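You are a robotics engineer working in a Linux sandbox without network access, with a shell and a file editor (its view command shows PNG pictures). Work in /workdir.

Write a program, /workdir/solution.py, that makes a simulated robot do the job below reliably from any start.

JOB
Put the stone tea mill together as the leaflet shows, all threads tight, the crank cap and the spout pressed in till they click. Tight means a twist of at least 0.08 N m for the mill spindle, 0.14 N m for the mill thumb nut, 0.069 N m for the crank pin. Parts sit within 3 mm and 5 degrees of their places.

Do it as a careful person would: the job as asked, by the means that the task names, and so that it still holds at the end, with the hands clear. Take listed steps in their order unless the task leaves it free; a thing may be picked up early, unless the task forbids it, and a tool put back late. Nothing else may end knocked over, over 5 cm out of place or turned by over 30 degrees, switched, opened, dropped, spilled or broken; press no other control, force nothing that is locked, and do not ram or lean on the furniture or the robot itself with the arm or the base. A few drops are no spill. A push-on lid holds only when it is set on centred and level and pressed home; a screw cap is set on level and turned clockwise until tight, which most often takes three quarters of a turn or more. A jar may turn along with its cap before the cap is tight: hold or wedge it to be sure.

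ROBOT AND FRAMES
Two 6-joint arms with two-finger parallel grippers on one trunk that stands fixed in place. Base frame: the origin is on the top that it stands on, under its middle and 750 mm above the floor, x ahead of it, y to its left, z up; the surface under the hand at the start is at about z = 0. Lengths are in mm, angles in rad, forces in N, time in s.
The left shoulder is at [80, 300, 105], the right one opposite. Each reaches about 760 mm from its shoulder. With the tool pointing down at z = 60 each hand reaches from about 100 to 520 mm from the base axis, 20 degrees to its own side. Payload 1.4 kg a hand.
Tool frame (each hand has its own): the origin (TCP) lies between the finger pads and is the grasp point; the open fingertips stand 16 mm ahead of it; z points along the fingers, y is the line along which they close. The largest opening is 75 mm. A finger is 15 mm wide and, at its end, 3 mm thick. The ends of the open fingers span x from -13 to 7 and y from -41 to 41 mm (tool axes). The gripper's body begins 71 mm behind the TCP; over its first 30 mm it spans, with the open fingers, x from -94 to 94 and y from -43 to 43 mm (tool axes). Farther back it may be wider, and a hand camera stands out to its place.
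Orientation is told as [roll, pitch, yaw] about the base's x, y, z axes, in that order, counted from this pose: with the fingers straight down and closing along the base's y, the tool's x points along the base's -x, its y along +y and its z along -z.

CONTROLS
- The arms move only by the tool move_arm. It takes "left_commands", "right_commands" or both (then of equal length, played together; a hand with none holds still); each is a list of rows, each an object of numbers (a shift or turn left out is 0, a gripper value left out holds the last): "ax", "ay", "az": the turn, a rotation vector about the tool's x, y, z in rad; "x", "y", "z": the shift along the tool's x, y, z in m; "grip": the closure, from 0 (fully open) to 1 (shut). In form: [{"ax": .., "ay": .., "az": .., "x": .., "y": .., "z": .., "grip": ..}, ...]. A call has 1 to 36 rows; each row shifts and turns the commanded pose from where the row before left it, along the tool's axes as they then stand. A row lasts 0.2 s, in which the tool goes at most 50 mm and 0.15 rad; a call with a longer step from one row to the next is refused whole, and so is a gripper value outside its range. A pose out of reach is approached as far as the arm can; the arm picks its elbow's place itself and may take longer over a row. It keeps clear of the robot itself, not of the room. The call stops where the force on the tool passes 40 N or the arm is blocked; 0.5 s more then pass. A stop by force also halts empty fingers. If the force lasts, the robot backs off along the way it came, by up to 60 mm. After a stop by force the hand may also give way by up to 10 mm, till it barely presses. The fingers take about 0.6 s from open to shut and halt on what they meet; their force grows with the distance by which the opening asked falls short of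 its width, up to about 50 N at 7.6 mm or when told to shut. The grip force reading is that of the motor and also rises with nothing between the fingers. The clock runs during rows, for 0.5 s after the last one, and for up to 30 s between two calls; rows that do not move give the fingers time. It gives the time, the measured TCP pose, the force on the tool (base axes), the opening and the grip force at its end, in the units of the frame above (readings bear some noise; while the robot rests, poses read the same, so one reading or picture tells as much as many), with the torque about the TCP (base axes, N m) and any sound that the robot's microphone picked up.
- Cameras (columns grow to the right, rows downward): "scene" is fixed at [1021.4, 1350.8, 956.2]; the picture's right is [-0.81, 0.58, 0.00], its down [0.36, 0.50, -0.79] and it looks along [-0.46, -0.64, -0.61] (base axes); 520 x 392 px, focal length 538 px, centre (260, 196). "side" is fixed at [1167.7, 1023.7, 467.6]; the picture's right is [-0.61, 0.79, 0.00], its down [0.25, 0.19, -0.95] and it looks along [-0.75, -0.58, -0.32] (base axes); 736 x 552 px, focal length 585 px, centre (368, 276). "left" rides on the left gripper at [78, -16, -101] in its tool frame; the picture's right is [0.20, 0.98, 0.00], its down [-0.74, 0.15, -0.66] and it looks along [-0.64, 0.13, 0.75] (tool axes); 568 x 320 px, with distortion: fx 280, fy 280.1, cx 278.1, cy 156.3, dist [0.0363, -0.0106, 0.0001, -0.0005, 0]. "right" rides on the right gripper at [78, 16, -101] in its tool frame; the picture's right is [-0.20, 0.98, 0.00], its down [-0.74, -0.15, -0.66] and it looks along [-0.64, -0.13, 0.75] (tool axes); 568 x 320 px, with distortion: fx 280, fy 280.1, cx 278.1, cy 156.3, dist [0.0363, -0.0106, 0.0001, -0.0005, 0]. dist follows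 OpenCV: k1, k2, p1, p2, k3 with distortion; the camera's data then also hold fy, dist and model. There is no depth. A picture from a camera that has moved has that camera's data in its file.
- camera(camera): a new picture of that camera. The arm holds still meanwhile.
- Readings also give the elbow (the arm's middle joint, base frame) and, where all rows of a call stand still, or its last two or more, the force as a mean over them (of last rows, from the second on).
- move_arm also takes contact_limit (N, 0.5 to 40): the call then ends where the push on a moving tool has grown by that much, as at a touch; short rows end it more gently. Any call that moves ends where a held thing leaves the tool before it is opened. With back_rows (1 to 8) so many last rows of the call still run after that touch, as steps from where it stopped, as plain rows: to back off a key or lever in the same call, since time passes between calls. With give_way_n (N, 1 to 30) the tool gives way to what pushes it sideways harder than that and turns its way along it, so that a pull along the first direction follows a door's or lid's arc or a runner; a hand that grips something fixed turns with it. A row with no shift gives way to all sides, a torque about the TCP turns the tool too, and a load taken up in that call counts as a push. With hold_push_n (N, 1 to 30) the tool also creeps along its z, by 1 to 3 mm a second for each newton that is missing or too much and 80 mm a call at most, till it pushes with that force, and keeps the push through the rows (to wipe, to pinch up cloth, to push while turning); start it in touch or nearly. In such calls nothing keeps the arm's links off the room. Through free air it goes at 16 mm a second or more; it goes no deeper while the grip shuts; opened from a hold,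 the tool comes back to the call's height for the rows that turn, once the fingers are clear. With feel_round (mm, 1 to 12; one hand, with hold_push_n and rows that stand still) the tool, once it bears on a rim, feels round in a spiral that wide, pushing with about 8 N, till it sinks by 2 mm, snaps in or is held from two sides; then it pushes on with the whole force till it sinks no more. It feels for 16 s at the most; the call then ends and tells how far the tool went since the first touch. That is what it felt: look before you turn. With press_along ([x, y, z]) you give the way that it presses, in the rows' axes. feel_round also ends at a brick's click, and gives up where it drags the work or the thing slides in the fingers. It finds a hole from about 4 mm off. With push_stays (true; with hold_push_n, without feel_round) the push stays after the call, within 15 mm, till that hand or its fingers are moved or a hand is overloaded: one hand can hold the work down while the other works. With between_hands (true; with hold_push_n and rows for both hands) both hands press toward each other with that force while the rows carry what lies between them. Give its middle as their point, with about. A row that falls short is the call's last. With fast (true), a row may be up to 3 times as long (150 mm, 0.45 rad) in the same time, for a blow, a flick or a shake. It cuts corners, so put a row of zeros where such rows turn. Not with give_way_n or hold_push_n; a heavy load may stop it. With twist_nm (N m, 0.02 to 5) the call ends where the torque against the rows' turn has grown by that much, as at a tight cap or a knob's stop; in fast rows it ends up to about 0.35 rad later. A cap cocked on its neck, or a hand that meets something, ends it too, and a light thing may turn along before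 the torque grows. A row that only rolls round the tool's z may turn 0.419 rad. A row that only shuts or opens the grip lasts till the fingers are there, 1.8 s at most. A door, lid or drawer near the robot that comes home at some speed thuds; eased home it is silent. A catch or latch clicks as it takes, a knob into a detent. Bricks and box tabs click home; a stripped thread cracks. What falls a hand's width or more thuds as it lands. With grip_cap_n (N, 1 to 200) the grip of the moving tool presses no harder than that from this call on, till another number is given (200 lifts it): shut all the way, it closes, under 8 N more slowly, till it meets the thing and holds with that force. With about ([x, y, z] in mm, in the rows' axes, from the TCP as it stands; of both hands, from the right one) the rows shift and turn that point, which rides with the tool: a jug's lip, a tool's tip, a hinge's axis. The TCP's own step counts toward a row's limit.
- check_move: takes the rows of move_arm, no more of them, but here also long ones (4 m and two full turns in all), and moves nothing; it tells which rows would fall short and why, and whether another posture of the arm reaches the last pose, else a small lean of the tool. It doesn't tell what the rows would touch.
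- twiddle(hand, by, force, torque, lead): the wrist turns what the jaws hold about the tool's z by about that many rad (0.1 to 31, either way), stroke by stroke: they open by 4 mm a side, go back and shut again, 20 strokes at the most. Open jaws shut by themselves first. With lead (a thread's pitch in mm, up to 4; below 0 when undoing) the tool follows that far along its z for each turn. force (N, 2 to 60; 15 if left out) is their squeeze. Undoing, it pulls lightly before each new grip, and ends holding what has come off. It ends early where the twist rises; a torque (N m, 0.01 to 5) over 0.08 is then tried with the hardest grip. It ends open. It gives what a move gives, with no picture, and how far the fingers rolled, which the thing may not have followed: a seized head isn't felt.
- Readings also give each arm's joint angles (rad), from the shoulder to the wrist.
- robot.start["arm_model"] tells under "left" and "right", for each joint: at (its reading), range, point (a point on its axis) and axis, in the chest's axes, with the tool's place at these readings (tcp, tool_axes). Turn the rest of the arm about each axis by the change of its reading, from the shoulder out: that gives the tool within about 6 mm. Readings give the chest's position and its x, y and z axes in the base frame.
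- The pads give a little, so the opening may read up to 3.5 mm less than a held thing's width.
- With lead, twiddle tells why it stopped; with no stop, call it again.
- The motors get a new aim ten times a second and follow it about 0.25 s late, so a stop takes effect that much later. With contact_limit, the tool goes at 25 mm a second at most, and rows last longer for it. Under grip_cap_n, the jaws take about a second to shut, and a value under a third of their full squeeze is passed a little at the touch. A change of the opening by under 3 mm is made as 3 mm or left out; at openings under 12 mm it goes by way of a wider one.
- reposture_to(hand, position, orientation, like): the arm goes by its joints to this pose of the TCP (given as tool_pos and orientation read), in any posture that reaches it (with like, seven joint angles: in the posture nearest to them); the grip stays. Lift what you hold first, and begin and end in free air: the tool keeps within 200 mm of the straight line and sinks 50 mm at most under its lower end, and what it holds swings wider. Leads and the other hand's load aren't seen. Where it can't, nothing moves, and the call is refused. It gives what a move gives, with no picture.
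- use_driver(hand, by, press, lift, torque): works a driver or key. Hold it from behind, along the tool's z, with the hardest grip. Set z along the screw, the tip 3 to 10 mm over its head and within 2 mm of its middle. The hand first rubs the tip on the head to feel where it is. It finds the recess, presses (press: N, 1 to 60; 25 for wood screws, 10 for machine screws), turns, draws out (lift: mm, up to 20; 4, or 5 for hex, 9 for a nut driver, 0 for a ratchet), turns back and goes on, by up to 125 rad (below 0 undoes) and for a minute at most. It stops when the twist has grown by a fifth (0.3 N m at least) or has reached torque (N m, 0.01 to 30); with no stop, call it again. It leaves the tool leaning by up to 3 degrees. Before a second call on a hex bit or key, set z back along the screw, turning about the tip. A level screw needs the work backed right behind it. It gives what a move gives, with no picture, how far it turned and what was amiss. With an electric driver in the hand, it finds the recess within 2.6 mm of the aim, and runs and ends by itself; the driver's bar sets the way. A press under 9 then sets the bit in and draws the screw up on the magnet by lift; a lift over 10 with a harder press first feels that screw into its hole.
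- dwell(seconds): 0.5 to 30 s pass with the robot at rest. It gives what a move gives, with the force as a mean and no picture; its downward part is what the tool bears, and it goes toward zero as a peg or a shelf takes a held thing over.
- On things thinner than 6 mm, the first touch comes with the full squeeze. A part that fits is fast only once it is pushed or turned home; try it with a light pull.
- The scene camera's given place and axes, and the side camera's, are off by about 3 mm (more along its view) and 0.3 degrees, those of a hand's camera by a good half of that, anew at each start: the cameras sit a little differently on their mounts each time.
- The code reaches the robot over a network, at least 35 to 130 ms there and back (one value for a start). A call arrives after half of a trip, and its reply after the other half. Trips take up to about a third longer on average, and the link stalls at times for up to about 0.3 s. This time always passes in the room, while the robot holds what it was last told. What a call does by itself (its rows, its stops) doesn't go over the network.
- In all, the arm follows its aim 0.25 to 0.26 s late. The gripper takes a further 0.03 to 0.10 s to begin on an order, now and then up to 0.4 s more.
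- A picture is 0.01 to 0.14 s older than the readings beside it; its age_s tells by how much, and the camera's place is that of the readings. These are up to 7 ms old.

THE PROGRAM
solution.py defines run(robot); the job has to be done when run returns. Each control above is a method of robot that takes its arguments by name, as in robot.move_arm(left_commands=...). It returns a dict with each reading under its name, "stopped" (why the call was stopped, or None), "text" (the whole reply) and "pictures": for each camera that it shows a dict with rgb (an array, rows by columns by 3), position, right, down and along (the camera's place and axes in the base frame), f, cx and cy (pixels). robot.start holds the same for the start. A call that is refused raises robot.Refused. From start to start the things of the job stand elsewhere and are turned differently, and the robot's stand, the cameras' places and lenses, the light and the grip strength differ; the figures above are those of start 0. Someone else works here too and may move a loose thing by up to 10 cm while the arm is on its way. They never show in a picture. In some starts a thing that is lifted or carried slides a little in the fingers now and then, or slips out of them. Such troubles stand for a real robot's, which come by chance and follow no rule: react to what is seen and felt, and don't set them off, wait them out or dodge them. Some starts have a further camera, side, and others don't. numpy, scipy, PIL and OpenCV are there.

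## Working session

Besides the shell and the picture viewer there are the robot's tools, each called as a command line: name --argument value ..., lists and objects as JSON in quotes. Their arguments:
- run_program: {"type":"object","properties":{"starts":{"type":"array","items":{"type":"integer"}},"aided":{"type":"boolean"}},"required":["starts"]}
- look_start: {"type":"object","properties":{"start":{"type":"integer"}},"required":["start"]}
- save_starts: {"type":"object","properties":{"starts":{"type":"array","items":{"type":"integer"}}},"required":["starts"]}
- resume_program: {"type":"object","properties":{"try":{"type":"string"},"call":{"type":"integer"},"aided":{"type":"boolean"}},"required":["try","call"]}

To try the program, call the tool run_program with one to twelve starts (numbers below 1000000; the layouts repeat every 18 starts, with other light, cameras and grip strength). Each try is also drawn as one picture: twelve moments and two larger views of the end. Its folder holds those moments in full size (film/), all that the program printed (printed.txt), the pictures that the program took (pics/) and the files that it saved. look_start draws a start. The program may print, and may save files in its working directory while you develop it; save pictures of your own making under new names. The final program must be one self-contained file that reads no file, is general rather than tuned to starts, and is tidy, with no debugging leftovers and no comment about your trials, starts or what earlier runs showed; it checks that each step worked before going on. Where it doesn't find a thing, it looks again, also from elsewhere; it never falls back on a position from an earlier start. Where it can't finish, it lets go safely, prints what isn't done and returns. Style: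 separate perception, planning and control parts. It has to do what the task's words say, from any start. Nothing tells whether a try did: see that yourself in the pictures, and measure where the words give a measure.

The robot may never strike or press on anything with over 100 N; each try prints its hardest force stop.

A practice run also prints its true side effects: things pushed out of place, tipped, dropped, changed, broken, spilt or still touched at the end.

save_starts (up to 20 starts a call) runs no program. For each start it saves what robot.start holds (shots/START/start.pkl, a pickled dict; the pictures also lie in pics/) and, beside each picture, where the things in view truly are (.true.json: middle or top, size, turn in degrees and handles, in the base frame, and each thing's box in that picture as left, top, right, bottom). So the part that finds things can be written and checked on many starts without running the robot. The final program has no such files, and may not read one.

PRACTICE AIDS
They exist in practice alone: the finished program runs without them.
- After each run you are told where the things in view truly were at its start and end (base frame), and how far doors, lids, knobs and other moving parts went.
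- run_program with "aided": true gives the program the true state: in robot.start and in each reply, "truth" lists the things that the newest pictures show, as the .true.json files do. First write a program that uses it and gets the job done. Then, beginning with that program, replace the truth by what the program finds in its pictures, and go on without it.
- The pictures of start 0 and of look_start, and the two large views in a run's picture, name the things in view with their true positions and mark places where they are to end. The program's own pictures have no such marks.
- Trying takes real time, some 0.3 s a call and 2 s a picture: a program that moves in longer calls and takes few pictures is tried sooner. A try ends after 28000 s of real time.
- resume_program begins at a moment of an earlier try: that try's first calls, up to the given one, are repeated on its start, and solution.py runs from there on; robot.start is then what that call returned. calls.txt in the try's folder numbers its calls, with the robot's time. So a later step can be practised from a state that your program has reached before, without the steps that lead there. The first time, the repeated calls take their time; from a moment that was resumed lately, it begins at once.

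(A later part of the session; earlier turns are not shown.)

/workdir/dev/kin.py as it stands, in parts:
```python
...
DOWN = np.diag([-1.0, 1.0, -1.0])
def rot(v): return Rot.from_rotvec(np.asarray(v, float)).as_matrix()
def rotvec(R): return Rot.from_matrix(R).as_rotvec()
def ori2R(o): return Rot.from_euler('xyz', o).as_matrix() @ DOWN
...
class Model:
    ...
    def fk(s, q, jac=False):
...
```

```bash
cd /workdir; ls -R runs/003_start1 | head -40; cut -c1-260 runs/003_start1/printed.txt | head -90; head -8 runs/003_start1/calls.txt | cut -c1-200
```

```text
runs/003_start1:
calls.txt
film
film.png
pics
printed.txt
solution.py

runs/003_start1/film:
00_0s.png
01_5s.png
02_5s.png
03_11s.png
04_16s.png
05_16s.png
06_22s.png
07_22s.png
08_27s.png
09_33s.png
10_33s.png
11_37s.png

runs/003_start1/pics:
000_left.json
000_left.png
000_right.json
000_right.png
000_scene.json
000_scene.png
000_side.json
000_side.png
054_left.json
054_left.png
/workdir/runs/003_start1 ['.link', 'solution.py', 'printed.txt', 'pics'] True 2
t: 0.8
left_tool_pos: [396.0, 296.6, 116.9]
left_orientation: [-0.004, 0.018, 0.0]
left_ft_force: [-0.4, -0.2, 0.1]
left_mean force: [-0.2, -0.07, -0.16]
left_ft_torque: [-0.03, -0.03, -0.03]
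left_finger_gap: 74.9
left_gripper_force: 0.1
left_joint angles: [0.007, 0.44, 0.0, 1.323, 1.398, 1.567, 0.007]
left_elbow: [192.1, 299.0, 344.0]
right_tool_pos: [397.9, -296.1, 121.9]
right_orientation: [0.005, 0.021, 0.002]
right_ft_force: [-0.1, -0.5, 0.9]
right_mean force: [0.02, -0.26, -0.17]
right_ft_torque: [0.02, -0.01, -0.01]
right_finger_gap: 74.9
right_gripper_force: 0.1
right_joint angles: [0.007, 0.454, 0.0, 1.283, 1.426, 1.566, 0.007]
right_elbow: [196.0, -299.0, 342.0]
left joints allow a turn about the tool's z of: [2.094, -2.094]
chest position: [0.1, 0.2, 105.0]
chest axes: [[1.0, 0.0, 0.0], [0.0, 1.0, 0.0], [0.0, 0.0, 1.0]]
['stopped', 'text', 't', 'left_tool_pos', 'left_orientation', 'left_ft_force', 'left_mean force', 'left_ft_torque', 'left_finger_gap', 'left_gripper_force', 'left_joint angles', 'left_elbow', 'right_tool_pos', 'right_orientation', 'right_ft_force', 'right_mean
1.6 [396.0, 296.6, 116.9] [-0.004, 0.018, 0.0] [-0.1, -0.5, 1.0] [0.02, 0.01, -0.01] [0.007, 0.44, 0.0, 1.323, 1.398, 1.567, 0.007] None []
2.3 [396.0, 296.6, 116.9] [-0.004, 0.018, 0.0] [-0.4, -0.9, 0.0] [0.0, -0.01, 0.03] [0.007, 0.44, 0.0, 1.323, 1.398, 1.567, 0.007] None []
3.1 [396.0, 296.6, 116.9] [-0.004, 0.018, 0.0] [0.2, -0.6, -0.7] [-0.01, 0.0, -0.02] [0.007, 0.44, 0.0, 1.323, 1.398, 1.567, 0.007] None []
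3.9 [395.8, 296.8, 120.6] [-0.004, 0.018, 0.0] [-1.5, -0.3, -0.7] [-0.01, 0.01, -0.01] [0.007, 0.44, 0.0, 1.307, 1.412, 1.567, 0.007] None []
4.7 [395.7, 296.8, 123.9] [-0.004, 0.018, 0.0] [-2.2, 0.3, -1.0] [-0.03, -0.02, 0.01] [0.007, 0.44, 0.0, 1.295, 1.424, 1.567, 0.007] None []
5.4 [395.3, 297.3, 129.0] [-0.004, 0.018, 0.0] [0.3, 0.0, -0.6] [0.0, -0.06, 0.0] [0.005, 0.44, 0.0, 1.274, 1.445, 1.567, 0.007] None []
6.2 [396.5, 296.0, 132.7] [-0.003, 0.014, -0.002] [-4.2, -0.4, -2.8] [0.03, -0.06, -0.02] [0.009, 0.443, 0.0, 1.253, 1.459, 1.567, 0.007] None []
7.0 [395.7, 296.2, 138.2] [-0.003, 0.014, -0.002] [-2.7, 0.0, -1.6] [0.0, -0.06, 0.02] [0.009, 0.443, 0.0, 1.232, 1.482, 1.567, 0.007] None []
7.8 [396.6, 296.2, 134.9] [-0.003, 0.014, -0.002] [0.2, -0.8, 0.8] [0.02, 0.0, -0.01] [0.009, 0.445, 0.0, 1.243, 1.468, 1.567, 0.007] None []
8.5 [396.7, 296.5, 130.5] [-0.003, 0.016, 0.0] [0.6, 0.1, 0.9] [-0.01, -0.01, 0.01] [0.007, 0.445, 0.0, 1.26, 1.452, 1.567, 0.007] None []
9.4 [396.4, 295.4, 125.7] [-0.003, 0.017, -0.003] [3.9, 0.5, 0.5] [0.0, 0.01, -0.01] [0.01, 0.443, 0.0, 1.281, 1.435, 1.567, 0.007] None []
10.1 [395.5, 296.7, 120.1] [-0.004, 0.023, 0.0] [1.8, -0.3, 0.1] [0.0, 0.02, 0.0] [0.007, 0.443, 0.0, 1.306, 1.415, 1.567, 0.007] None []
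10.9 [396.0, 296.3, 117.5] [-0.004, 0.023, 0.0] [1.0, 0.0, 0.1] [-0.04, 0.03, 0.04] [0.007, 0.443, 0.0, 1.316, 1.405, 1.567, 0.007] None []
11.7 [396.1, 296.8, 117.4] [-0.004, 0.023, 0.0] [1.0, 0.8, -0.7] [0.03, 0.02, 0.0] [0.007, 0.443, 0.0, 1.316, 1.405, 1.567, 0.007] None []
12.4 [395.5, 297.9, 116.6] [-0.004, 0.023, 0.0] [1.9, 0.4, -0.5] [0.0, -0.01, -0.01] [0.003, 0.443, 0.0, 1.319, 1.403, 1.567, 0.005] None []
13.2 [395.5, 298.9, 116.4] [-0.004, 0.025, 0.002] [0.7, -0.1, 0.2] [-0.01, -0.02, 0.0] [0.002, 0.443, 0.0, 1.319, 1.403, 1.567, 0.003] None []
14.0 [395.5, 300.2, 116.5] [-0.004, 0.025, 0.002] [0.2, 0.2, -0.6] [-0.01, 0.01, 0.03] [-0.002, 0.443, 0.0, 1.319, 1.403, 1.567, 0.0] None []
14.8 [395.5, 300.2, 116.5] [-0.004, 0.025, 0.002] [0.2, -0.2, 0.1] [0.02, 0.03, 0.0] [-0.002, 0.443, 0.0, 1.319, 1.403, 1.567, 0.0] None []
15.5 [396.0, 301.2, 116.3] [-0.003, 0.021, 0.002] [-0.5, -0.7, 0.2] [-0.03, 0.01, -0.01] [-0.005, 0.443, 0.0, 1.319, 1.4, 1.567, -0.002] None []
16.3 [396.0, 302.3, 116.3] [-0.003, 0.021, 0.002] [1.6, -0.7, 0.8] [-0.01, 0.02, 0.0] [-0.007, 0.443, 0.0, 1.319, 1.4, 1.567, -0.005] None []
17.1 [395.9, 303.3, 116.3] [-0.003, 0.021, 0.002] [1.1, -0.3, -0.4] [0.03, 0.01, 0.01] [-0.01, 0.443, 0.0, 1.319, 1.4, 1.567, -0.009] None []
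17.9 [395.9, 303.0, 116.3] [-0.003, 0.021, 0.002] [0.3, 0.1, 0.0] [-0.02, 0.01, 0.02] [-0.009, 0.443, 0.0, 1.319, 1.4, 1.567, -0.007] None []
18.6 [395.9, 302.7, 116.3] [-0.003, 0.021, 0.002] [0.7, -0.3, 0.8] [-0.01, 0.0, -0.04] [-0.009, 0.443, 0.0, 1.319, 1.4, 1.567, -0.007] None []
19.4 [396.4, 302.1, 116.4] [-0.003, 0.021, 0.0] [0.5, -0.1, 0.4] [0.01, 0.02, -0.02] [-0.007, 0.443, 0.0, 1.319, 1.4, 1.567, -0.007] None []
20.2 [396.4, 301.6, 116.4] [-0.003, 0.021, 0.0] [0.7, 0.1, -0.8] [-0.01, -0.02, 0.0] [-0.005, 0.443, 0.0, 1.319, 1.4, 1.567, -0.007] None []
20.9 [396.3, 300.0, 116.5] [-0.003, 0.021, 0.0] [1.0, 0.4, 0.0] [0.0, -0.03, -0.05] [-0.002, 0.443, 0.0, 1.319, 1.4, 1.567, -0.002] None []
21.7 [396.2, 299.1, 116.5] [-0.004, 0.021, -0.002] [0.6, 0.4, -0.5] [0.02, -0.04, 0.01] [0.0, 0.443, 0.0, 1.319, 1.4, 1.567, 0.0] None []
22.5 [396.2, 298.3, 116.4] [-0.004, 0.021, -0.002] [-0.1, 0.3, -0.7] [0.0, -0.02, 0.0] [0.003, 0.443, 0.0, 1.319, 1.4, 1.567, 0.002] None []
23.3 [395.9, 297.0, 116.5] [-0.004, 0.021, -0.002] [1.7, 0.8, 1.1] [0.0, 0.01, 0.0] [0.005, 0.442, 0.0, 1.321, 1.4, 1.567, 0.005] None []
24.1 [395.8, 297.1, 116.4] [-0.004, 0.021, -0.002] [0.9, 0.5, 0.9] [0.01, 0.0, -0.01] [0.005, 0.443, 0.0, 1.321, 1.4, 1.567, 0.003] None []
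24.8 [394.3, 297.4, 116.2] [-0.003, 0.023, -0.002] [1.2, 0.3, 2.1] [-0.01, 0.02, -0.04] [0.005, 0.438, 0.0, 1.328, 1.398, 1.567, 0.003] None []
25.6 [393.6, 297.3, 116.3] [-0.003, 0.023, -0.002] [1.3, 0.2, 0.7] [-0.01, -0.01, 0.0] [0.005, 0.435, 0.0, 1.333, 1.396, 1.567, 0.003] None []
26.4 [391.9, 297.2, 116.2] [-0.003, 0.023, -0.002] [1.5, 0.8, 0.9] [0.02, 0.03, 0.02] [0.007, 0.428, 0.0, 1.344, 1.393, 1.567, 0.003] None []
27.1 [391.3, 297.1, 116.3] [-0.003, 0.023, -0.002] [1.3, 0.0, 0.2] [0.0, 0.01, -0.02] [0.005, 0.424, 0.0, 1.347, 1.393, 1.567, 0.003] None []
28.1 [390.2, 297.7, 116.7] [-0.003, 0.023, -0.002] [0.3, 0.2, 1.1] [-0.01, 0.04, -0.01] [0.005, 0.421, 0.0, 1.353, 1.391, 1.567, 0.003] None []
28.9 [388.7, 297.5, 116.7] [-0.003, 0.023, 0.0] [1.9, -0.1, 0.9] [0.02, 0.02, -0.02] [0.005, 0.414, 0.0, 1.361, 1.389, 1.567, 0.005] None []
29.6 [388.6, 297.4, 116.6] [-0.003, 0.025, 0.0] [1.1, 0.4, 0.1] [0.07, -0.02, -0.02] [0.005, 0.414, 0.0, 1.361, 1.389, 1.567, 0.005] None []
30.4 [388.6, 297.4, 116.6] [-0.003, 0.025, 0.0] [0.6, 0.5, 0.5] [0.0, 0.0, -0.02] [0.005, 0.414, 0.0, 1.361, 1.389, 1.567, 0.005] None []
31.2 [388.7, 297.3, 116.6] [-0.003, 0.025, -0.002] [0.2, 0.6, 0.1] [0.01, 0.01, 0.0] [0.005, 0.415, 0.0, 1.361, 1.391, 1.567, 0.005] None []
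31.9 [389.2, 297.3, 116.5] [-0.003, 0.023, -0.002] [-1.1, -0.1, 0.0] [-0.04, 0.03, 0.01] [0.005, 0.415, 0.0, 1.36, 1.389, 1.567, 0.005] None []
32.7 [390.2, 297.2, 117.3] [-0.003, 0.019, -0.002] [-0.8, 0.2, -0.3] [-0.02, -0.03, 0.01] [0.005, 0.415, 0.0, 1.356, 1.389, 1.567, 0.005] None []
33.5 [391.4, 297.2, 117.7] [-0.004, 0.016, -0.002] [-0.9, -0.1, -0.8] [0.02, -0.01, -0.04] [0.005, 0.417, 0.0, 1.349, 1.389, 1.567, 0.005] None []
34.3 [393.2, 297.3, 118.0] [-0.004, 0.014, -0.002] [-0.9, 0.3, -1.0] [0.02, -0.01, 0.02] [0.005, 0.424, 0.0, 1.34, 1.393, 1.567, 0.005] None []
35.0 [393.9, 297.6, 118.0] [-0.004, 0.014, 0.0] [-2.0, 0.5, -1.1] [0.0, -0.01, -0.01] [0.005, 0.428, 0.0, 1.333, 1.395, 1.567, 0.003] None []
36.0 [395.1, 296.8, 117.8] [-0.004, 0.014, -0.002] [-1.9, 0.5, -1.4] [-0.02, 0.01, -0.02] [0.007, 0.435, 0.0, 1.326, 1.396, 1.567, 0.005] None []
left hand would fall short: row 2, 3, 4, 5, 6 (row 2: joint 4 at its end (1 is at the shoulder); short by 8.0 mm and 0.0 rad; no clear posture reaches the last pose from here; it does with the tool turned by [0.367, -0.367, 0.0] rad about the base axes)
{'stopped': None, 'left hand would fall short': 'row 2, 3, 4, 5, 6 (row 2: joint 4 at its end (1 is at the shoulder); short by 8.0 mm and 0.0 rad; no clear posture reaches the last pose from here; it does with the tool turned by [0.367, -0.367, 0.0] rad about 
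taken ['stopped', 'text', 'taken', 'truth', 'pictures']
t: 37.1
left_tool_pos: [395.2, 297.0, 117.9]
left_orientation: [-0.004, 0.014, -0.002]
left_ft_force: [-0.6, 0.4, -0.5]
left_mean force: [-1.2, 0.33, -0.58]
left_ft_torque: [0.0, 0.0, -0.04]
left_finger_gap: 74.9
left_gripper_force: 0.0
left_joint angles: [0.007, 0.433, 0.0, 1.326, 1.396, 1.567, 0.005]
left_elbow: [191.1, 299.4, 344.9]
right_tool_pos: [397.9, -296.2, 121.9]
right_orientation: [0.005, 0.021, 0.002]
right_ft_force: [0.0, -0.1, 1.1]
right_mean force: [0.08, 0.01, 0.04]
right_ft_torque: [0.0, 0.05, 0.05]
right_finger_gap: 74.9
right_gripper_force: 0.3
right_joint angles: [0.007, 0.454, 0.0, 1.283, 1.426, 1.566, 0.007]
1 0.8 s move_arm
2 1.6 s move_arm
3 2.3 s move_arm
4 3.1 s move_arm
5 3.9 s move_arm
6 4.7 s move_arm
7 5.4 s move_arm
8 6.2 s move_arm
```

```bash
cd /workdir; cat > dev/ex.py <<'EOF'
import numpy as np, pickle, os
from kin import *
BASE={'left':np.array([60,300.]),'right':np.array([60,-300.])}
def pose_R(hand,p,lean=0,roll=0,side=0):
    """lean outward (deg), roll about the tool z relative to the radial direction"""
    d=np.array(p[:2])-BASE[hand]; az=np.arctan2(d[1],d[0])
    return rot([0,0,az])@rot([np.radians(side),0,0])@rot([0,-np.radians(lean),0])@rot([0,0,np.radians(roll)])@DOWN
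class Arm:
    def __init__(s,robot,hand):
        s.r=robot;s.h=hand;s.M=Model(robot.start,hand) if 'arm_model' in robot.start else Model(pickle.load(open('/workdir/shots/1/start.pkl','rb')),hand)
        s.last=robot.start; s.sync(); s.n=0; s.log=[]
    def sync(s):
        s.p=np.array(s.last[s.h+'_tool_pos'],float); s.R=ori2R(s.last[s.h+'_orientation'])
    @property
    def pos(s): return np.array(s.last[s.h+'_tool_pos'],float)
    @property
    def ori(s): return ori2R(s.last[s.h+'_orientation'])
    @property
    def q(s): return np.array(s.last[s.h+'_joint angles'],float)
    def rows(s,poses):
        rows=[];p,R=s.p,s.R
        for p2,R2 in poses:
            d=R.T@(p2-p)/1000; w=rotvec(R.T@R2)
            rows.append(dict(x=d[0],y=d[1],z=d[2],ax=w[0],ay=w[1],az=w[2])); p,R=p2,R2
        return rows
    def play(s,poses,grip=None,**kw):
        for i in range(0,len(poses),36):
            rows=s.rows(poses[i:i+36])
            if grip is not None: rows[0]['grip']=grip
            s.last=s.r.move_arm(**{s.h+'_commands':rows},**kw)
            s.p,s.R=poses[i:i+36][-1]
            if s.last['stopped']:
                print('STOP',s.last['stopped']); s.sync(); break
        return s.last
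    def line(s,p,R=None,step=30,grip=None,**kw):
        p=np.array(p,float);R=s.R if R is None else R
        w=rotvec(R@s.R.T); n=int(max(1,np.ceil(np.linalg.norm(p-s.p)/step),np.ceil(np.linalg.norm(w)/.12)))
        return s.play([(s.p+(p-s.p)*k/n,rot(w*k/n)@s.R) for k in range(1,n+1)],grip,**kw)
    def ik(s,p,R):
        d=np.array(p[:2])-BASE[s.h]; az=np.arctan2(d[1],d[0])
        q0=s.M.at.copy(); q0[0]=az*np.sign(s.M.ax[0][2])
        return s.M.ik(np.array(p,float),R,q0)
    def joint(s,p,R,grip=None):
        q0=s.M.ik(s.p,s.R,s.q)[0]; q1,e,m=s.ik(p,R)
        if e>.1 or m<0: print('UNREACH',p,e,m,q1); return None
        n=1
        while True:
            P=[s.M.fk(q0+(q1-q0)*k/n) for k in range(n+1)]
            if all(np.linalg.norm(a[0]-b[0])<40 and np.linalg.norm(rotvec(a[1].T@b[1]))<.13 for a,b in zip(P,P[1:])):break
            n+=1
        return s.play(P[1:],grip)
    def grip(s,g,**kw):
        s.last=s.r.move_arm(**{s.h+'_commands':[{'grip':g}]},**kw); return s.last
    def snap(s,name,cam=None):
        r=s.r.camera(camera=cam or s.h)
        pic=r['pictures'][cam or s.h]
        pickle.dump(dict(pic=pic,hand=s.h,last={k:v for k,v in s.last.items() if k!='pictures'},truth=r.get('truth'),cmd=(s.p,s.R)),open(f'{name}.pkl','wb'))
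        return pic
    def show(s,tag=''):
        l=s.last;h=s.h
        print(tag,l['t'],'err',np.round(s.pos-s.p,1),np.round(np.degrees(rotvec(s.ori@s.R.T)),1),'pos',s.pos,'F',l[h+'_ft_force'],'T',l[h+'_ft_torque'],'gap',l[h+'_finger_gap'],l[h+'_gripper_force'],l['stopped'])
def truth(r,name):
    return [t for t in r['truth'] if t['name']==name][0]
EOF
cat > solution.py <<'EOF'
import sys; sys.path.insert(0,'/workdir/dev')
from ex import *
def run(robot):
    L=Arm(robot,'left');R=Arm(robot,'right')
    def go(A,p,lean,roll=0,name=None,side=0):
        if A.joint(p,pose_R(A.h,p,lean,roll,side)) is None: return
        A.show(name)
        if name: A.snap(name)
    go(R,[400,-296,220],25)
    # leaflet
    for i,(p,lean,roll) in enumerate([([500,-200,200],35,-10),([540,-110,170],35,-20),([520,-40,190],35,-25),([540,-260,170],35,0),([560,-260,220],45,0),([560,-140,220],45,-15),([540,-20,220],45,-25)]):
        go(R,p,lean,roll,f'leaf{i}')
    go(R,[400,-200,220],25)
    for i,(p,lean,roll) in enumerate([([290,-70,200],15,0),([300,-50,160],8,0),([315,-30,145],3,60),([315,-30,145],3,-60),([315,-30,145],3,110),([315,-30,145],3,-110),([310,-130,150],0,0),([310,-130,150],0,-90),([310,-130,150],0,90)]):
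        go(R,p,lean,roll,f'mill{i}')
    go(R,[260,-313,160],0)
    for i,(p,lean,roll) in enumerate([([229,-300,110],0,0),([229,-300,80],0,0),([229,-300,80],0,90),([229,-300,80],0,-90),([229,-360,80],0,0),([229,-360,60],30,0),([229,-300,70],30,0)]):
        go(R,p,lean,roll,f'run{i}')
    go(R,[260,-313,160],0)
    go(R,[441,-339,120],10)
    for i,(p,lean,roll) in enumerate([([441,-339,60],0,0),([441,-339,55],30,0)]):
        go(R,p,lean,roll,f'lid{i}')
    go(R,[441,-339,120],10)
    for i,(p,lean,roll) in enumerate([([490,-215,85],10,0),([500,-213,80],10,90),([500,-213,80],10,-90),([490,-213,75],30,0)]):
        go(R,p,lean,roll,f'hop{i}')
    go(R,[400,-296,220],25)
    go(R,[178,-135,160],0)
    for i,(p,lean,roll) in enumerate([([178,-135,80],0,0),([178,-135,45],0,0),([178,-135,45],0,-50)]):
        go(R,p,lean,roll,f'spout{i}')
    go(R,[178,-135,160],0)
    go(R,[300,-300,160],0)
    go(L,[300,250,160],0)
    for i,(p,lean,roll) in enumerate([([250,160,150],0,0),([319,180,95],0,0),([319,180,90],20,0),([320,112,95],0,0),([251,179,100],0,0),([251,179,95],20,0),([252,111,95],0,0),([184,177,95],0,0),([184,109,95],0,0),([170,185,50],0,0),([170,110,50],0,0)]):
        go(L,p,lean,roll,f'peg{i}')
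    go(L,[170,150,120],0)
    for i,(p,lean,roll) in enumerate([([75,122,100],0,0),([75,122,60],0,0),([75,122,60],20,0)]):
        go(L,p,lean,roll,f'bowl{i}')
    go(L,[170,150,120],0)
    for i,(p,lean,roll) in enumerate([([200,262,100],0,0),([185,262,50],0,0)]):
        go(L,p,lean,roll,f'sieve{i}')
    go(L,[300,300,160],0)
EOF
```

```text
(no output)
```

run_program --starts '[1]' --aided true

```text
start 1: the program ran to its end; ended at 127 s after 110 calls; force stops 1, the hardest at 40 N; side effects: none; picture: runs/004_start1/film.png
truly, at the start (base frame, mm): mill base middle [315.0, -73.0, 55.0], turned -93.0 degrees; brass sleeve middle [320.0, 112.0, 30.0], turned -89.0 degrees; runner stone middle [229.0, -313.0, 23.0], turned 96.0 degrees; crank grip middle [252.0, 111.0, 32.0], turned -89.0 degrees; copper hopper middle [506.0, -213.0, 25.0], turned -112.0 degrees; hopper lid middle [441.0, -339.0, 17.0], turned -107.0 degrees; powder bowl middle [75.0, 122.0, 17.0], turned -107.0 degrees; powder sieve middle [169.0, 262.0, 9.0], turned -106.0 degrees; mill spindle middle [319.0, 180.0, 40.0], turned -89.0 degrees; mill thumb nut middle [183.0, 177.0, 18.0], turned -89.0 degrees; crank pin middle [251.0, 179.0, 43.0], turned -89.0 degrees; crank cap middle [184.0, 109.0, 18.0], turned -89.0 degrees; bamboo spout middle [178.0, -129.0, 9.0], turned -115.0 degrees; peg board middle [251.0, 145.0, 10.0], turned -89.0 degrees; paper cup middle [203.0, 453.0, 73.0], turned -78.0 degrees; leaflet middle [665.0, -126.0, 133.0], turned -89.0 degrees
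truly, at the end (base frame, mm): mill base middle [316.0, -73.0, 55.0], turned -93.0 degrees; brass sleeve middle [320.0, 112.0, 30.0], turned -89.0 degrees; runner stone middle [229.0, -313.0, 23.0], turned 96.0 degrees; crank grip middle [252.0, 111.0, 32.0], turned -89.0 degrees; copper hopper middle [506.0, -213.0, 25.0], turned -112.0 degrees; hopper lid middle [441.0, -339.0, 17.0], turned -107.0 degrees; powder bowl middle [75.0, 122.0, 17.0], turned -107.0 degrees; powder sieve middle [169.0, 262.0, 9.0], turned -106.0 degrees; mill spindle middle [319.0, 180.0, 40.0], turned -89.0 degrees; mill thumb nut middle [183.0, 177.0, 18.0], turned -89.0 degrees; crank pin middle [251.0, 179.0, 43.0], turned -89.0 degrees; crank cap middle [184.0, 109.0, 18.0], turned -89.0 degrees; bamboo spout middle [178.0, -129.0, 9.0], turned -115.0 degrees; paper cup middle [203.0, 453.0, 73.0], turned -78.0 degrees; peg board middle [251.0, 145.0, 10.0], turned -89.0 degrees; leaflet middle [665.0, -126.0, 133.0], turned -89.0 degrees
3.2 err [ 1.8 -0.   0.2] [-0.2 -0.  -0.1] pos [251.8 160.  150.2] F [2.3, -1.2, 1.3] T [0.02, 0.02, 0.01] gap 74.9 0.0 None
peg1 104.5 err [-0.6 -1.8  2.7] [-0.3 -0.6 -0.1] pos [318.4 178.2  97.7] F [-2.4, 0.9, 0.6] T [0.02, 0.01, 0.01] gap 74.9 0.2 None
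peg2 105.7 err [ 0.4 -1.9  0.1] [ 0.2  0.4 -0.4] pos [319.4 178.1  90.1] F [0.0, 0.0, 1.1] T [-0.01, 0.07, -0.01] gap 74.9 0.1 None
peg3 107.2 err [-0.5  1.6  0.2] [-0.  -0.3  0.2] pos [319.5 113.6  95.2] F [-2.5, 2.7, -0.9] T [-0.03, -0.01, -0.03] gap 74.9 0.1 None
peg4 108.4 err [ 1.2 -2.7  1.1] [ 0.1 -0.2 -0.4] pos [252.2 176.3 101.1] F [1.9, -1.2, 1.7] T [-0.03, -0.03, 0.01] gap 74.9 0.2 None
peg5 109.7 err [ 0.4 -0.9  0.5] [ 0.1  0.2 -0.1] pos [251.4 178.1  95.5] F [1.6, -0.6, 1.1] T [0.0, 0.02, -0.05] gap 74.9 0.0 None
peg6 111.2 err [ 0.2  2.1 -0.6] [ 0.  -0.4  0.1] pos [252.2 113.1  94.4] F [-0.1, 1.0, -0.3] T [0.0, 0.0, 0.01] gap 74.9 0.1 None
peg7 112.4 err [ 2.3 -1.4 -1. ] [ 0.  -0.4  0.2] pos [186.3 175.6  94. ] F [1.1, -0.6, 0.4] T [-0.01, -0.03, -0.03] gap 74.9 0.1 None
peg8 113.5 err [-3.   2.1 -0.9] [0.3 0.1 0.2] pos [181.  111.1  94.1] F [-0.4, 1.3, -1.1] T [-0.04, 0.0, -0.01] gap 74.9 0.0 None
peg9 114.7 err [-0.5 -1.1  0.9] [ 0.2 -0.  -0.1] pos [169.5 183.9  50.9] F [-0.1, -1.8, -0.3] T [0.01, 0.03, 0.03] gap 74.9 0.1 None
peg10 115.8 err [-1.   2.7  0.5] [0.2 0.2 0.5] pos [169.  112.7  50.5] F [-1.2, 1.9, 0.2] T [0.03, 0.0, 0.0] gap 74.9 0.2 None
None 117.0 err [-0.2  0.2 -2.8] [ 0.6  0.1 -0.5] pos [169.8 150.2 117.2] F [-0.6, 0.0, -0.4] T [-0.01, 0.03, 0.02] gap 74.9 0.0 None
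bowl0 118.6 err [ 1.2 -0.5  1.4] [-0.1 -0.   0.1] pos [ 76.2 121.5 101.4] F [0.8, 0.7, 1.3] T [0.04, -0.01, -0.06] gap 74.9 0.0 None
bowl1 119.5 err [ 0.  -1.5  2.9] [-0.3  0.   0.1] pos [ 75.  120.5  62.9] F [-0.6, -0.4, 1.4] T [0.06, 0.01, -0.01] gap 74.9 0.2 None
bowl2 120.7 err [0.2 0.4 0.6] [5.9 0.6 0.1] pos [ 75.2 122.4  60.6] F [-0.9, -2.1, 1.6] T [0.03, 0.01, 0.01] gap 74.9 0.1 None
None 122.6 err [-0.6 -5.   1.9] [ 5.9  0.3 -0.6] pos [169.4 145.  121.9] F [-1.1, 1.4, -1.0] T [-0.04, -0.01, 0.03] gap 74.9 0.1 None
sieve0 124.5 err [ 1.9 -6.  14.3] [ 5.8  0.4 -0.2] pos [201.9 256.  114.3] F [0.8, -0.7, 1.5] T [-0.04, 0.02, -0.04] gap 74.9 0.1 None
sieve1 125.5 err [ 1.8  0.3 16.2] [5.8 0.5 0.3] pos [186.8 262.3  66.2] F [1.0, -1.0, 0.5] T [0.02, 0.01, 0.01] gap 74.9 0.1 None
None 127.2 err [ -0.1 -10.6  13.6] [ 5.8  0.2 -0. ] pos [299.9 289.4 173.6] F [1.8, -0.4, 0.4] T [0.01, -0.01, 0.0] gap 74.9 0.0 None
```

```bash
cd /workdir; cat runs/004_start1/printed.txt | cut -c1-220 | head -60; cat > dev/sheet.py <<'EOF'
import sys,pickle,cv2,numpy as np,glob,os,re
def nat(s): return [int(t) if t.isdigit() else t for t in re.split(r'(\d+)',s)]
def sheet(files,out,cols=3,scale=1.0):
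    ims=[]
    for f in files:
        if f.endswith('.pkl'): im=np.ascontiguousarray(pickle.load(open(f,'rb'))['pic']['rgb'][:,:,::-1])
        else: im=cv2.imread(f)
        im=cv2.resize(im,None,fx=scale,fy=scale,interpolation=cv2.INTER_CUBIC if scale>=1 else cv2.INTER_AREA)
        cv2.putText(im,os.path.basename(f)[:-4],(4,16),0,.5,(0,255,255),1)
        ims.append(im)
    h=max(i.shape[0] for i in ims);w=max(i.shape[1] for i in ims)
    ims=[cv2.copyMakeBorder(i,0,h-i.shape[0],0,w-i.shape[1],0) for i in ims]
    while len(ims)%cols: ims.append(np.zeros_like(ims[0]))
    cv2.imwrite(out,np.vstack([np.hstack(ims[i:i+cols]) for i in range(0,len(ims),cols)]))
if __name__=='__main__':
    sheet(sorted(sys.argv[4:],key=nat),sys.argv[1],int(sys.argv[2]),float(sys.argv[3]))
EOF
python3 dev/sheet.py tmp/a.png 2 1.6 runs/004_start1/leaf*.pkl; python3 dev/sheet.py tmp/b.png 3 1.1 runs/004_start1/mill*.pkl
```

```text
None 1.4 err [ 0.2 -1.3 -2.5] [-0.   0.9 -0. ] pos [ 400.2 -297.3  217.5] F [-1.0, -0.7, -1.4] T [0.02, -0.01, -0.02] gap 74.9 0.1 None
leaf0 2.8 err [-2.8 -0.5  0. ] [-0.3  0.4  0.2] pos [ 497.2 -200.5  200. ] F [-3.7, -0.5, -1.7] T [-0.05, 0.03, -0.01] gap 74.9 0.0 None
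leaf1 4.0 err [-1.3 -1.6 -1. ] [-0.2 -0.2 -0.2] pos [ 538.7 -111.6  169. ] F [-2.4, -1.0, -1.1] T [-0.06, 0.0, -0.01] gap 74.9 0.1 None
leaf2 5.1 err [ 2.3 -1.8  1.7] [ 0.2 -0.3  0.1] pos [522.3 -41.8 191.7] F [-4.6, -1.8, -2.6] T [0.0, -0.03, 0.0] gap 74.9 0.2 None
leaf3 6.9 err [-0.5  2.2 -2.5] [ 0.4  0.4 -0. ] pos [ 539.5 -257.8  167.5] F [3.0, 0.3, 1.6] T [0.04, 0.05, -0.02] gap 74.9 0.2 None
leaf4 8.1 err [-0.8  1.  -3.5] [0.2 0.9 0.1] pos [ 559.2 -259.   216.5] F [4.5, 0.5, 2.5] T [-0.04, 0.06, 0.01] gap 74.9 0.0 None
leaf5 9.5 err [-1.1 -2.4  1.2] [-0.1 -0.2  0.1] pos [ 558.9 -142.4  221.2] F [-2.0, 0.0, -1.8] T [-0.02, 0.03, 0.02] gap 74.9 0.1 None
leaf6 11.1 err [-0.2 -1.3  3.3] [-0.  -0.7 -0.2] pos [539.8 -21.3 223.3] F [2.9, 0.3, 0.4] T [-0.03, 0.03, 0.01] gap 74.9 0.1 None
None 12.9 err [ 1.7 -1.1 -1.2] [ 0.5 -0.3 -0.2] pos [ 401.7 -201.1  218.8] F [1.5, 0.7, 1.4] T [0.03, 0.01, -0.03] gap 74.9 0.1 None
mill0 14.6 err [-1.3 -0.1  1.6] [ 0.3 -0.1  0. ] pos [288.7 -70.1 201.6] F [1.1, 1.6, 1.0] T [-0.02, -0.01, 0.03] gap 74.9 0.1 None
mill1 15.7 err [-0.8 -0.7  0. ] [ 0.4 -0.  -0.1] pos [299.2 -50.7 160. ] F [-0.5, -0.9, -2.1] T [0.01, -0.03, -0.03] gap 74.9 0.1 None
mill2 18.2 err [ 0.  -0.6  1.4] [ 0.4  0.  -0.2] pos [315.  -30.6 146.4] F [-0.1, -0.9, -0.7] T [-0.02, -0.03, -0.01] gap 74.9 0.1 None
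mill3 22.2 err [-1.1  0.6  0.7] [ 0.1 -0.1  0.5] pos [313.9 -29.4 145.7] F [2.5, 1.3, 1.0] T [0.0, 0.0, 0.06] gap 74.9 0.2 None
mill4 27.6 err [ 1.3  0.1 -2.2] [-0.2  0.2 -0.4] pos [316.3 -29.9 142.8] F [1.9, 1.2, -0.5] T [0.01, 0.03, -0.02] gap 74.9 0.1 None
mill5 34.4 err [-1.7  0.9  0.3] [-0.2 -0.1  0.8] pos [313.3 -29.1 145.3] F [1.7, 1.1, 1.3] T [0.0, 0.04, 0.03] gap 74.9 0.1 None
mill6 37.9 err [-1.8  2.  -0.7] [ 0.1  0.1 -0. ] pos [ 308.2 -128.   149.3] F [0.8, 1.2, -0.6] T [-0.03, 0.0, -0.01] gap 74.9 0.1 None
mill7 41.2 err [-0.9  1.5 -0.2] [-0.2  0.2  0.6] pos [ 309.1 -128.5  149.8] F [-0.5, -0.8, -0.7] T [-0.02, -0.01, 0.05] gap 74.9 0.0 None
mill8 46.9 err [ 0.   0.  -0.6] [-0.   0.3 -0.3] pos [ 310.  -130.   149.4] F [-1.5, -0.7, 0.0] T [0.02, 0.01, -0.04] gap 74.9 0.0 None
None 51.1 err [ 1.7  1.1 -0.1] [-0.  -0.3  0.6] pos [ 261.7 -311.9  159.9] F [0.7, 0.1, 0.3] T [0.01, 0.0, 0.06] gap 74.9 0.0 None
run0 52.1 err [ 1.3 -0.8  0.4] [ 0.   0.  -0.2] pos [ 230.3 -300.8  110.4] F [2.2, -1.1, 0.5] T [-0.01, 0.04, 0.01] gap 74.9 0.0 None
run1 53.0 err [-0.3 -0.6  2.1] [ 0.  -0.5  0. ] pos [ 228.7 -300.6   82.1] F [0.4, 0.1, 2.6] T [-0.01, 0.05, -0.04] gap 74.9 0.2 None
run2 56.3 err [1.  1.2 1.1] [ 0.3 -0.3 -0.5] pos [ 230.  -298.8   81.1] F [0.9, 0.5, 1.1] T [-0.03, -0.03, -0.05] gap 74.9 0.1 None
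run3 59.5 err [-38.1  -2.3  -0.6] [ 1.000e-01 -1.000e-01  1.024e+02] pos [ 190.9 -302.3   79.4] F [0.5, 0.1, 0.1] T [-0.01, 0.01, 0.02] gap 74.9 0.0 None
run4 62.1 err [19.3 68.6 -1.3] [  0.3  -0.  101.4] pos [ 248.3 -291.4   78.7] F [0.0, -0.2, -2.5] T [0.0, 0.0, 0.0] gap 74.9 0.2 None
run5 63.8 err [20.8 69.3  3.3] [-5.000e-01  1.000e-01  1.016e+02] pos [ 249.8 -290.7   63.3] F [-0.2, 0.6, 0.7] T [-0.03, 0.01, 0.0] gap 74.9 0.0 None
run6 65.1 err [-27.3   1.9  -1.2] [-0.  -0.1 98.1] pos [ 201.7 -298.1   68.8] F [1.7, -0.3, 0.7] T [0.02, 0.01, -0.01] gap 74.9 0.1 None
None 66.7 err [-52.   48.2  -4.3] [ 0.3  0.1 98.4] pos [ 208.  -264.8  155.7] F [-0.6, -0.7, -0.6] T [0.02, 0.0, 0.05] gap 74.9 0.0 None
None 68.3 err [-234.3  254.6   -3.6] [-0.1  0.1 98.1] pos [206.7 -84.4 116.4] F [0.4, 0.6, 0.0] T [-0.05, -0.03, 0.04] gap 74.9 0.0 None
STOP stopped in row 2 (right hand): the force on the tool passed its limit at 40 N (the readings are from after the stop); the commanded pose is now the measured one
lid0 69.5 err [0. 0. 0.] [0. 0. 0.] pos [205.4 -81.2  78.6] F [0.2, -0.1, -0.2] T [0.01, -0.03, 0.01] gap 74.9 0.0 stopped in row 2 (right hand): the force on the tool passed its limit at 40 N (the readings are from afte
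lid1 72.9 err [1.8 2.1 1.9] [ 0.3 -0.6  0.4] pos [ 442.8 -336.9   56.9] F [0.4, -0.2, 0.9] T [0.01, 0.06, 0.02] gap 74.9 0.0 None
None 74.2 err [1.2 1.9 0.5] [ 0.5 -0.5 -0. ] pos [ 442.2 -337.1  120.5] F [-4.3, 0.4, -2.1] T [0.01, -0.01, -0.03] gap 74.9 0.1 None
hop0 75.5 err [ 1.1 -0.1  4.1] [ 0.8 -0.5 -0.2] pos [ 491.1 -215.1   89.1] F [-3.7, 0.6, -0.1] T [-0.07, -0.05, 0.0] gap 74.9 0.0 None
hop1 78.8 err [ 0.7  0.2 -1.4] [ 0.6  0.3 -0.7] pos [ 500.7 -212.8   78.6] F [-1.8, -0.9, -1.1] T [0.02, 0.03, 0.03] gap 74.9 0.1 None
hop2 84.5 err [0.9 1.5 1.7] [ 0.4 -0.3  0.1] pos [ 500.9 -211.5   81.7] F [0.9, -0.6, 0.2] T [0.02, 0.01, 0.04] gap 74.9 0.0 None
hop3 87.8 err [ 0.9 -1.1  0.5] [ 0.7  0.2 -0.6] pos [ 490.9 -214.1   75.5] F [3.4, 1.2, 1.2] T [0.02, 0.02, 0.0] gap 74.9 0.1 None
None 89.5 err [ 0.3 -2.4 -3.8] [0.4 0.1 0.1] pos [ 400.3 -298.4  216.2] F [-2.5, 0.9, -3.0] T [-0.01, -0.03, -0.03] gap 74.9 0.0 None
None 91.9 err [1.6 0.4 2.1] [ 1.1 -0.3 -0.4] pos [ 179.6 -134.6  162.1] F [1.8, 1.5, 0.8] T [0.03, -0.01, -0.01] gap 74.9 0.2 None
spout0 93.0 err [1.2 2.3 3.8] [ 1.1 -0.3 -0.3] pos [ 179.2 -132.7   83.8] F [-0.6, 0.0, -0.3] T [-0.05, 0.04, 0.03] gap 74.9 0.1 None
spout1 93.9 err [0.7 2.3 2.4] [ 1.  -0.2 -0.3] pos [ 178.7 -132.7   47.4] F [0.0, -0.8, 0.7] T [-0.01, 0.06, -0.01] gap 74.9 0.1 None
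spout2 95.9 err [0.8 3.1 0.7] [ 0.6 -0.1  0.6] pos [ 178.8 -131.9   45.7] F [2.3, 1.9, 0.3] T [-0.02, 0.01, 0.04] gap 74.9 0.0 None
None 98.2 err [1.8 0.7 0. ] [ 0.5 -0.  -0.3] pos [ 179.8 -134.3  160. ] F [-0.8, -0.4, -1.9] T [0.05, -0.01, -0.01] gap 74.9 0.1 None
None 100.4 err [-1.6  0.3 -0.1] [ 0.2 -0.4  0.5] pos [ 298.4 -299.7  159.9] F [-0.3, -0.3, -0.5] T [0.03, 0.01, -0.01] gap 74.9 0.1 None
None 101.8 err [ 3.3 -0.4 -1.3] [-0.1 -0.1  0.2] pos [303.3 249.6 158.7] F [2.1, 0.3, 1.2] T [-0.01, -0.05, 0.05] gap 74.9 0.0 None
peg0 103.2 err [ 1.8 -0.   0.2] [-0.2 -0.  -0.1] pos [251.8 160.  150.2] F [2.3, -1.2, 1.3] T [0.02, 0.02, 0.01] gap 74.9 0.0 None
peg1 104.5 err [-0.6 -1.8  2.7] [-0.3 -0.6 -0.1] pos [318.4 178.2  97.7] F [-2.4, 0.9, 0.6] T [0.02, 0.01, 0.01] gap 74.9 0.2 None
peg2 105.7 err [ 0.4 -1.9  0.1] [ 0.2  0.4 -0.4] pos [319.4 178.1  90.1] F [0.0, 0.0, 1.1] T [-0.01, 0.07, -0.01] gap 74.9 0.1 None
peg3 107.2 err [-0.5  1.6  0.2] [-0.  -0.3  0.2] pos [319.5 113.6  95.2] F [-2.5, 2.7, -0.9] T [-0.03, -0.01, -0.03] gap 74.9 0.1 None
peg4 108.4 err [ 1.2 -2.7  1.1] [ 0.1 -0.2 -0.4] pos [252.2 176.3 101.1] F [1.9, -1.2, 1.7] T [-0.03, -0.03, 0.01] gap 74.9 0.2 None
peg5 109.7 err [ 0.4 -0.9  0.5] [ 0.1  0.2 -0.1] pos [251.4 178.1  95.5] F [1.6, -0.6, 1.1] T [0.0, 0.02, -0.05] gap 74.9 0.0 None
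peg6 111.2 err [ 0.2  2.1 -0.6] [ 0.  -0.4  0.1] pos [252.2 113.1  94.4] F [-0.1, 1.0, -0.3] T [0.0, 0.0, 0.01] gap 74.9 0.1 None
peg7 112.4 err [ 2.3 -1.4 -1. ] [ 0.  -0.4  0.2] pos [186.3 175.6  94. ] F [1.1, -0.6, 0.4] T [-0.01, -0.03, -0.03] gap 74.9 0.1 None
peg8 113.5 err [-3.   2.1 -0.9] [0.3 0.1 0.2] pos [181.  111.1  94.1] F [-0.4, 1.3, -1.1] T [-0.04, 0.0, -0.01] gap 74.9 0.0 None
peg9 114.7 err [-0.5 -1.1  0.9] [ 0.2 -0.  -0.1] pos [169.5 183.9  50.9] F [-0.1, -1.8, -0.3] T [0.01, 0.03, 0.03] gap 74.9 0.1 None
peg10 115.8 err [-1.   2.7  0.5] [0.2 0.2 0.5] pos [169.  112.7  50.5] F [-1.2, 1.9, 0.2] T [0.03, 0.0, 0.0] gap 74.9 0.2 None
None 117.0 err [-0.2  0.2 -2.8] [ 0.6  0.1 -0.5] pos [169.8 150.2 117.2] F [-0.6, 0.0, -0.4] T [-0.01, 0.03, 0.02] gap 74.9 0.0 None
bowl0 118.6 err [ 1.2 -0.5  1.4] [-0.1 -0.   0.1] pos [ 76.2 121.5 101.4] F [0.8, 0.7, 1.3] T [0.04, -0.01, -0.06] gap 74.9 0.0 None
bowl1 119.5 err [ 0.  -1.5  2.9] [-0.3  0.   0.1] pos [ 75.  120.5  62.9] F [-0.6, -0.4, 1.4] T [0.06, 0.01, -0.01] gap 74.9 0.2 None
bowl2 120.7 err [0.2 0.4 0.6] [5.9 0.6 0.1] pos [ 75.2 122.4  60.6] F [-0.9, -2.1, 1.6] T [0.03, 0.01, 0.01] gap 74.9 0.1 None
None 122.6 err [-0.6 -5.   1.9] [ 5.9  0.3 -0.6] pos [169.4 145.  121.9] F [-1.1, 1.4, -1.0] T [-0.04, -0.01, 0.03] gap 74.9 0.1 None
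```

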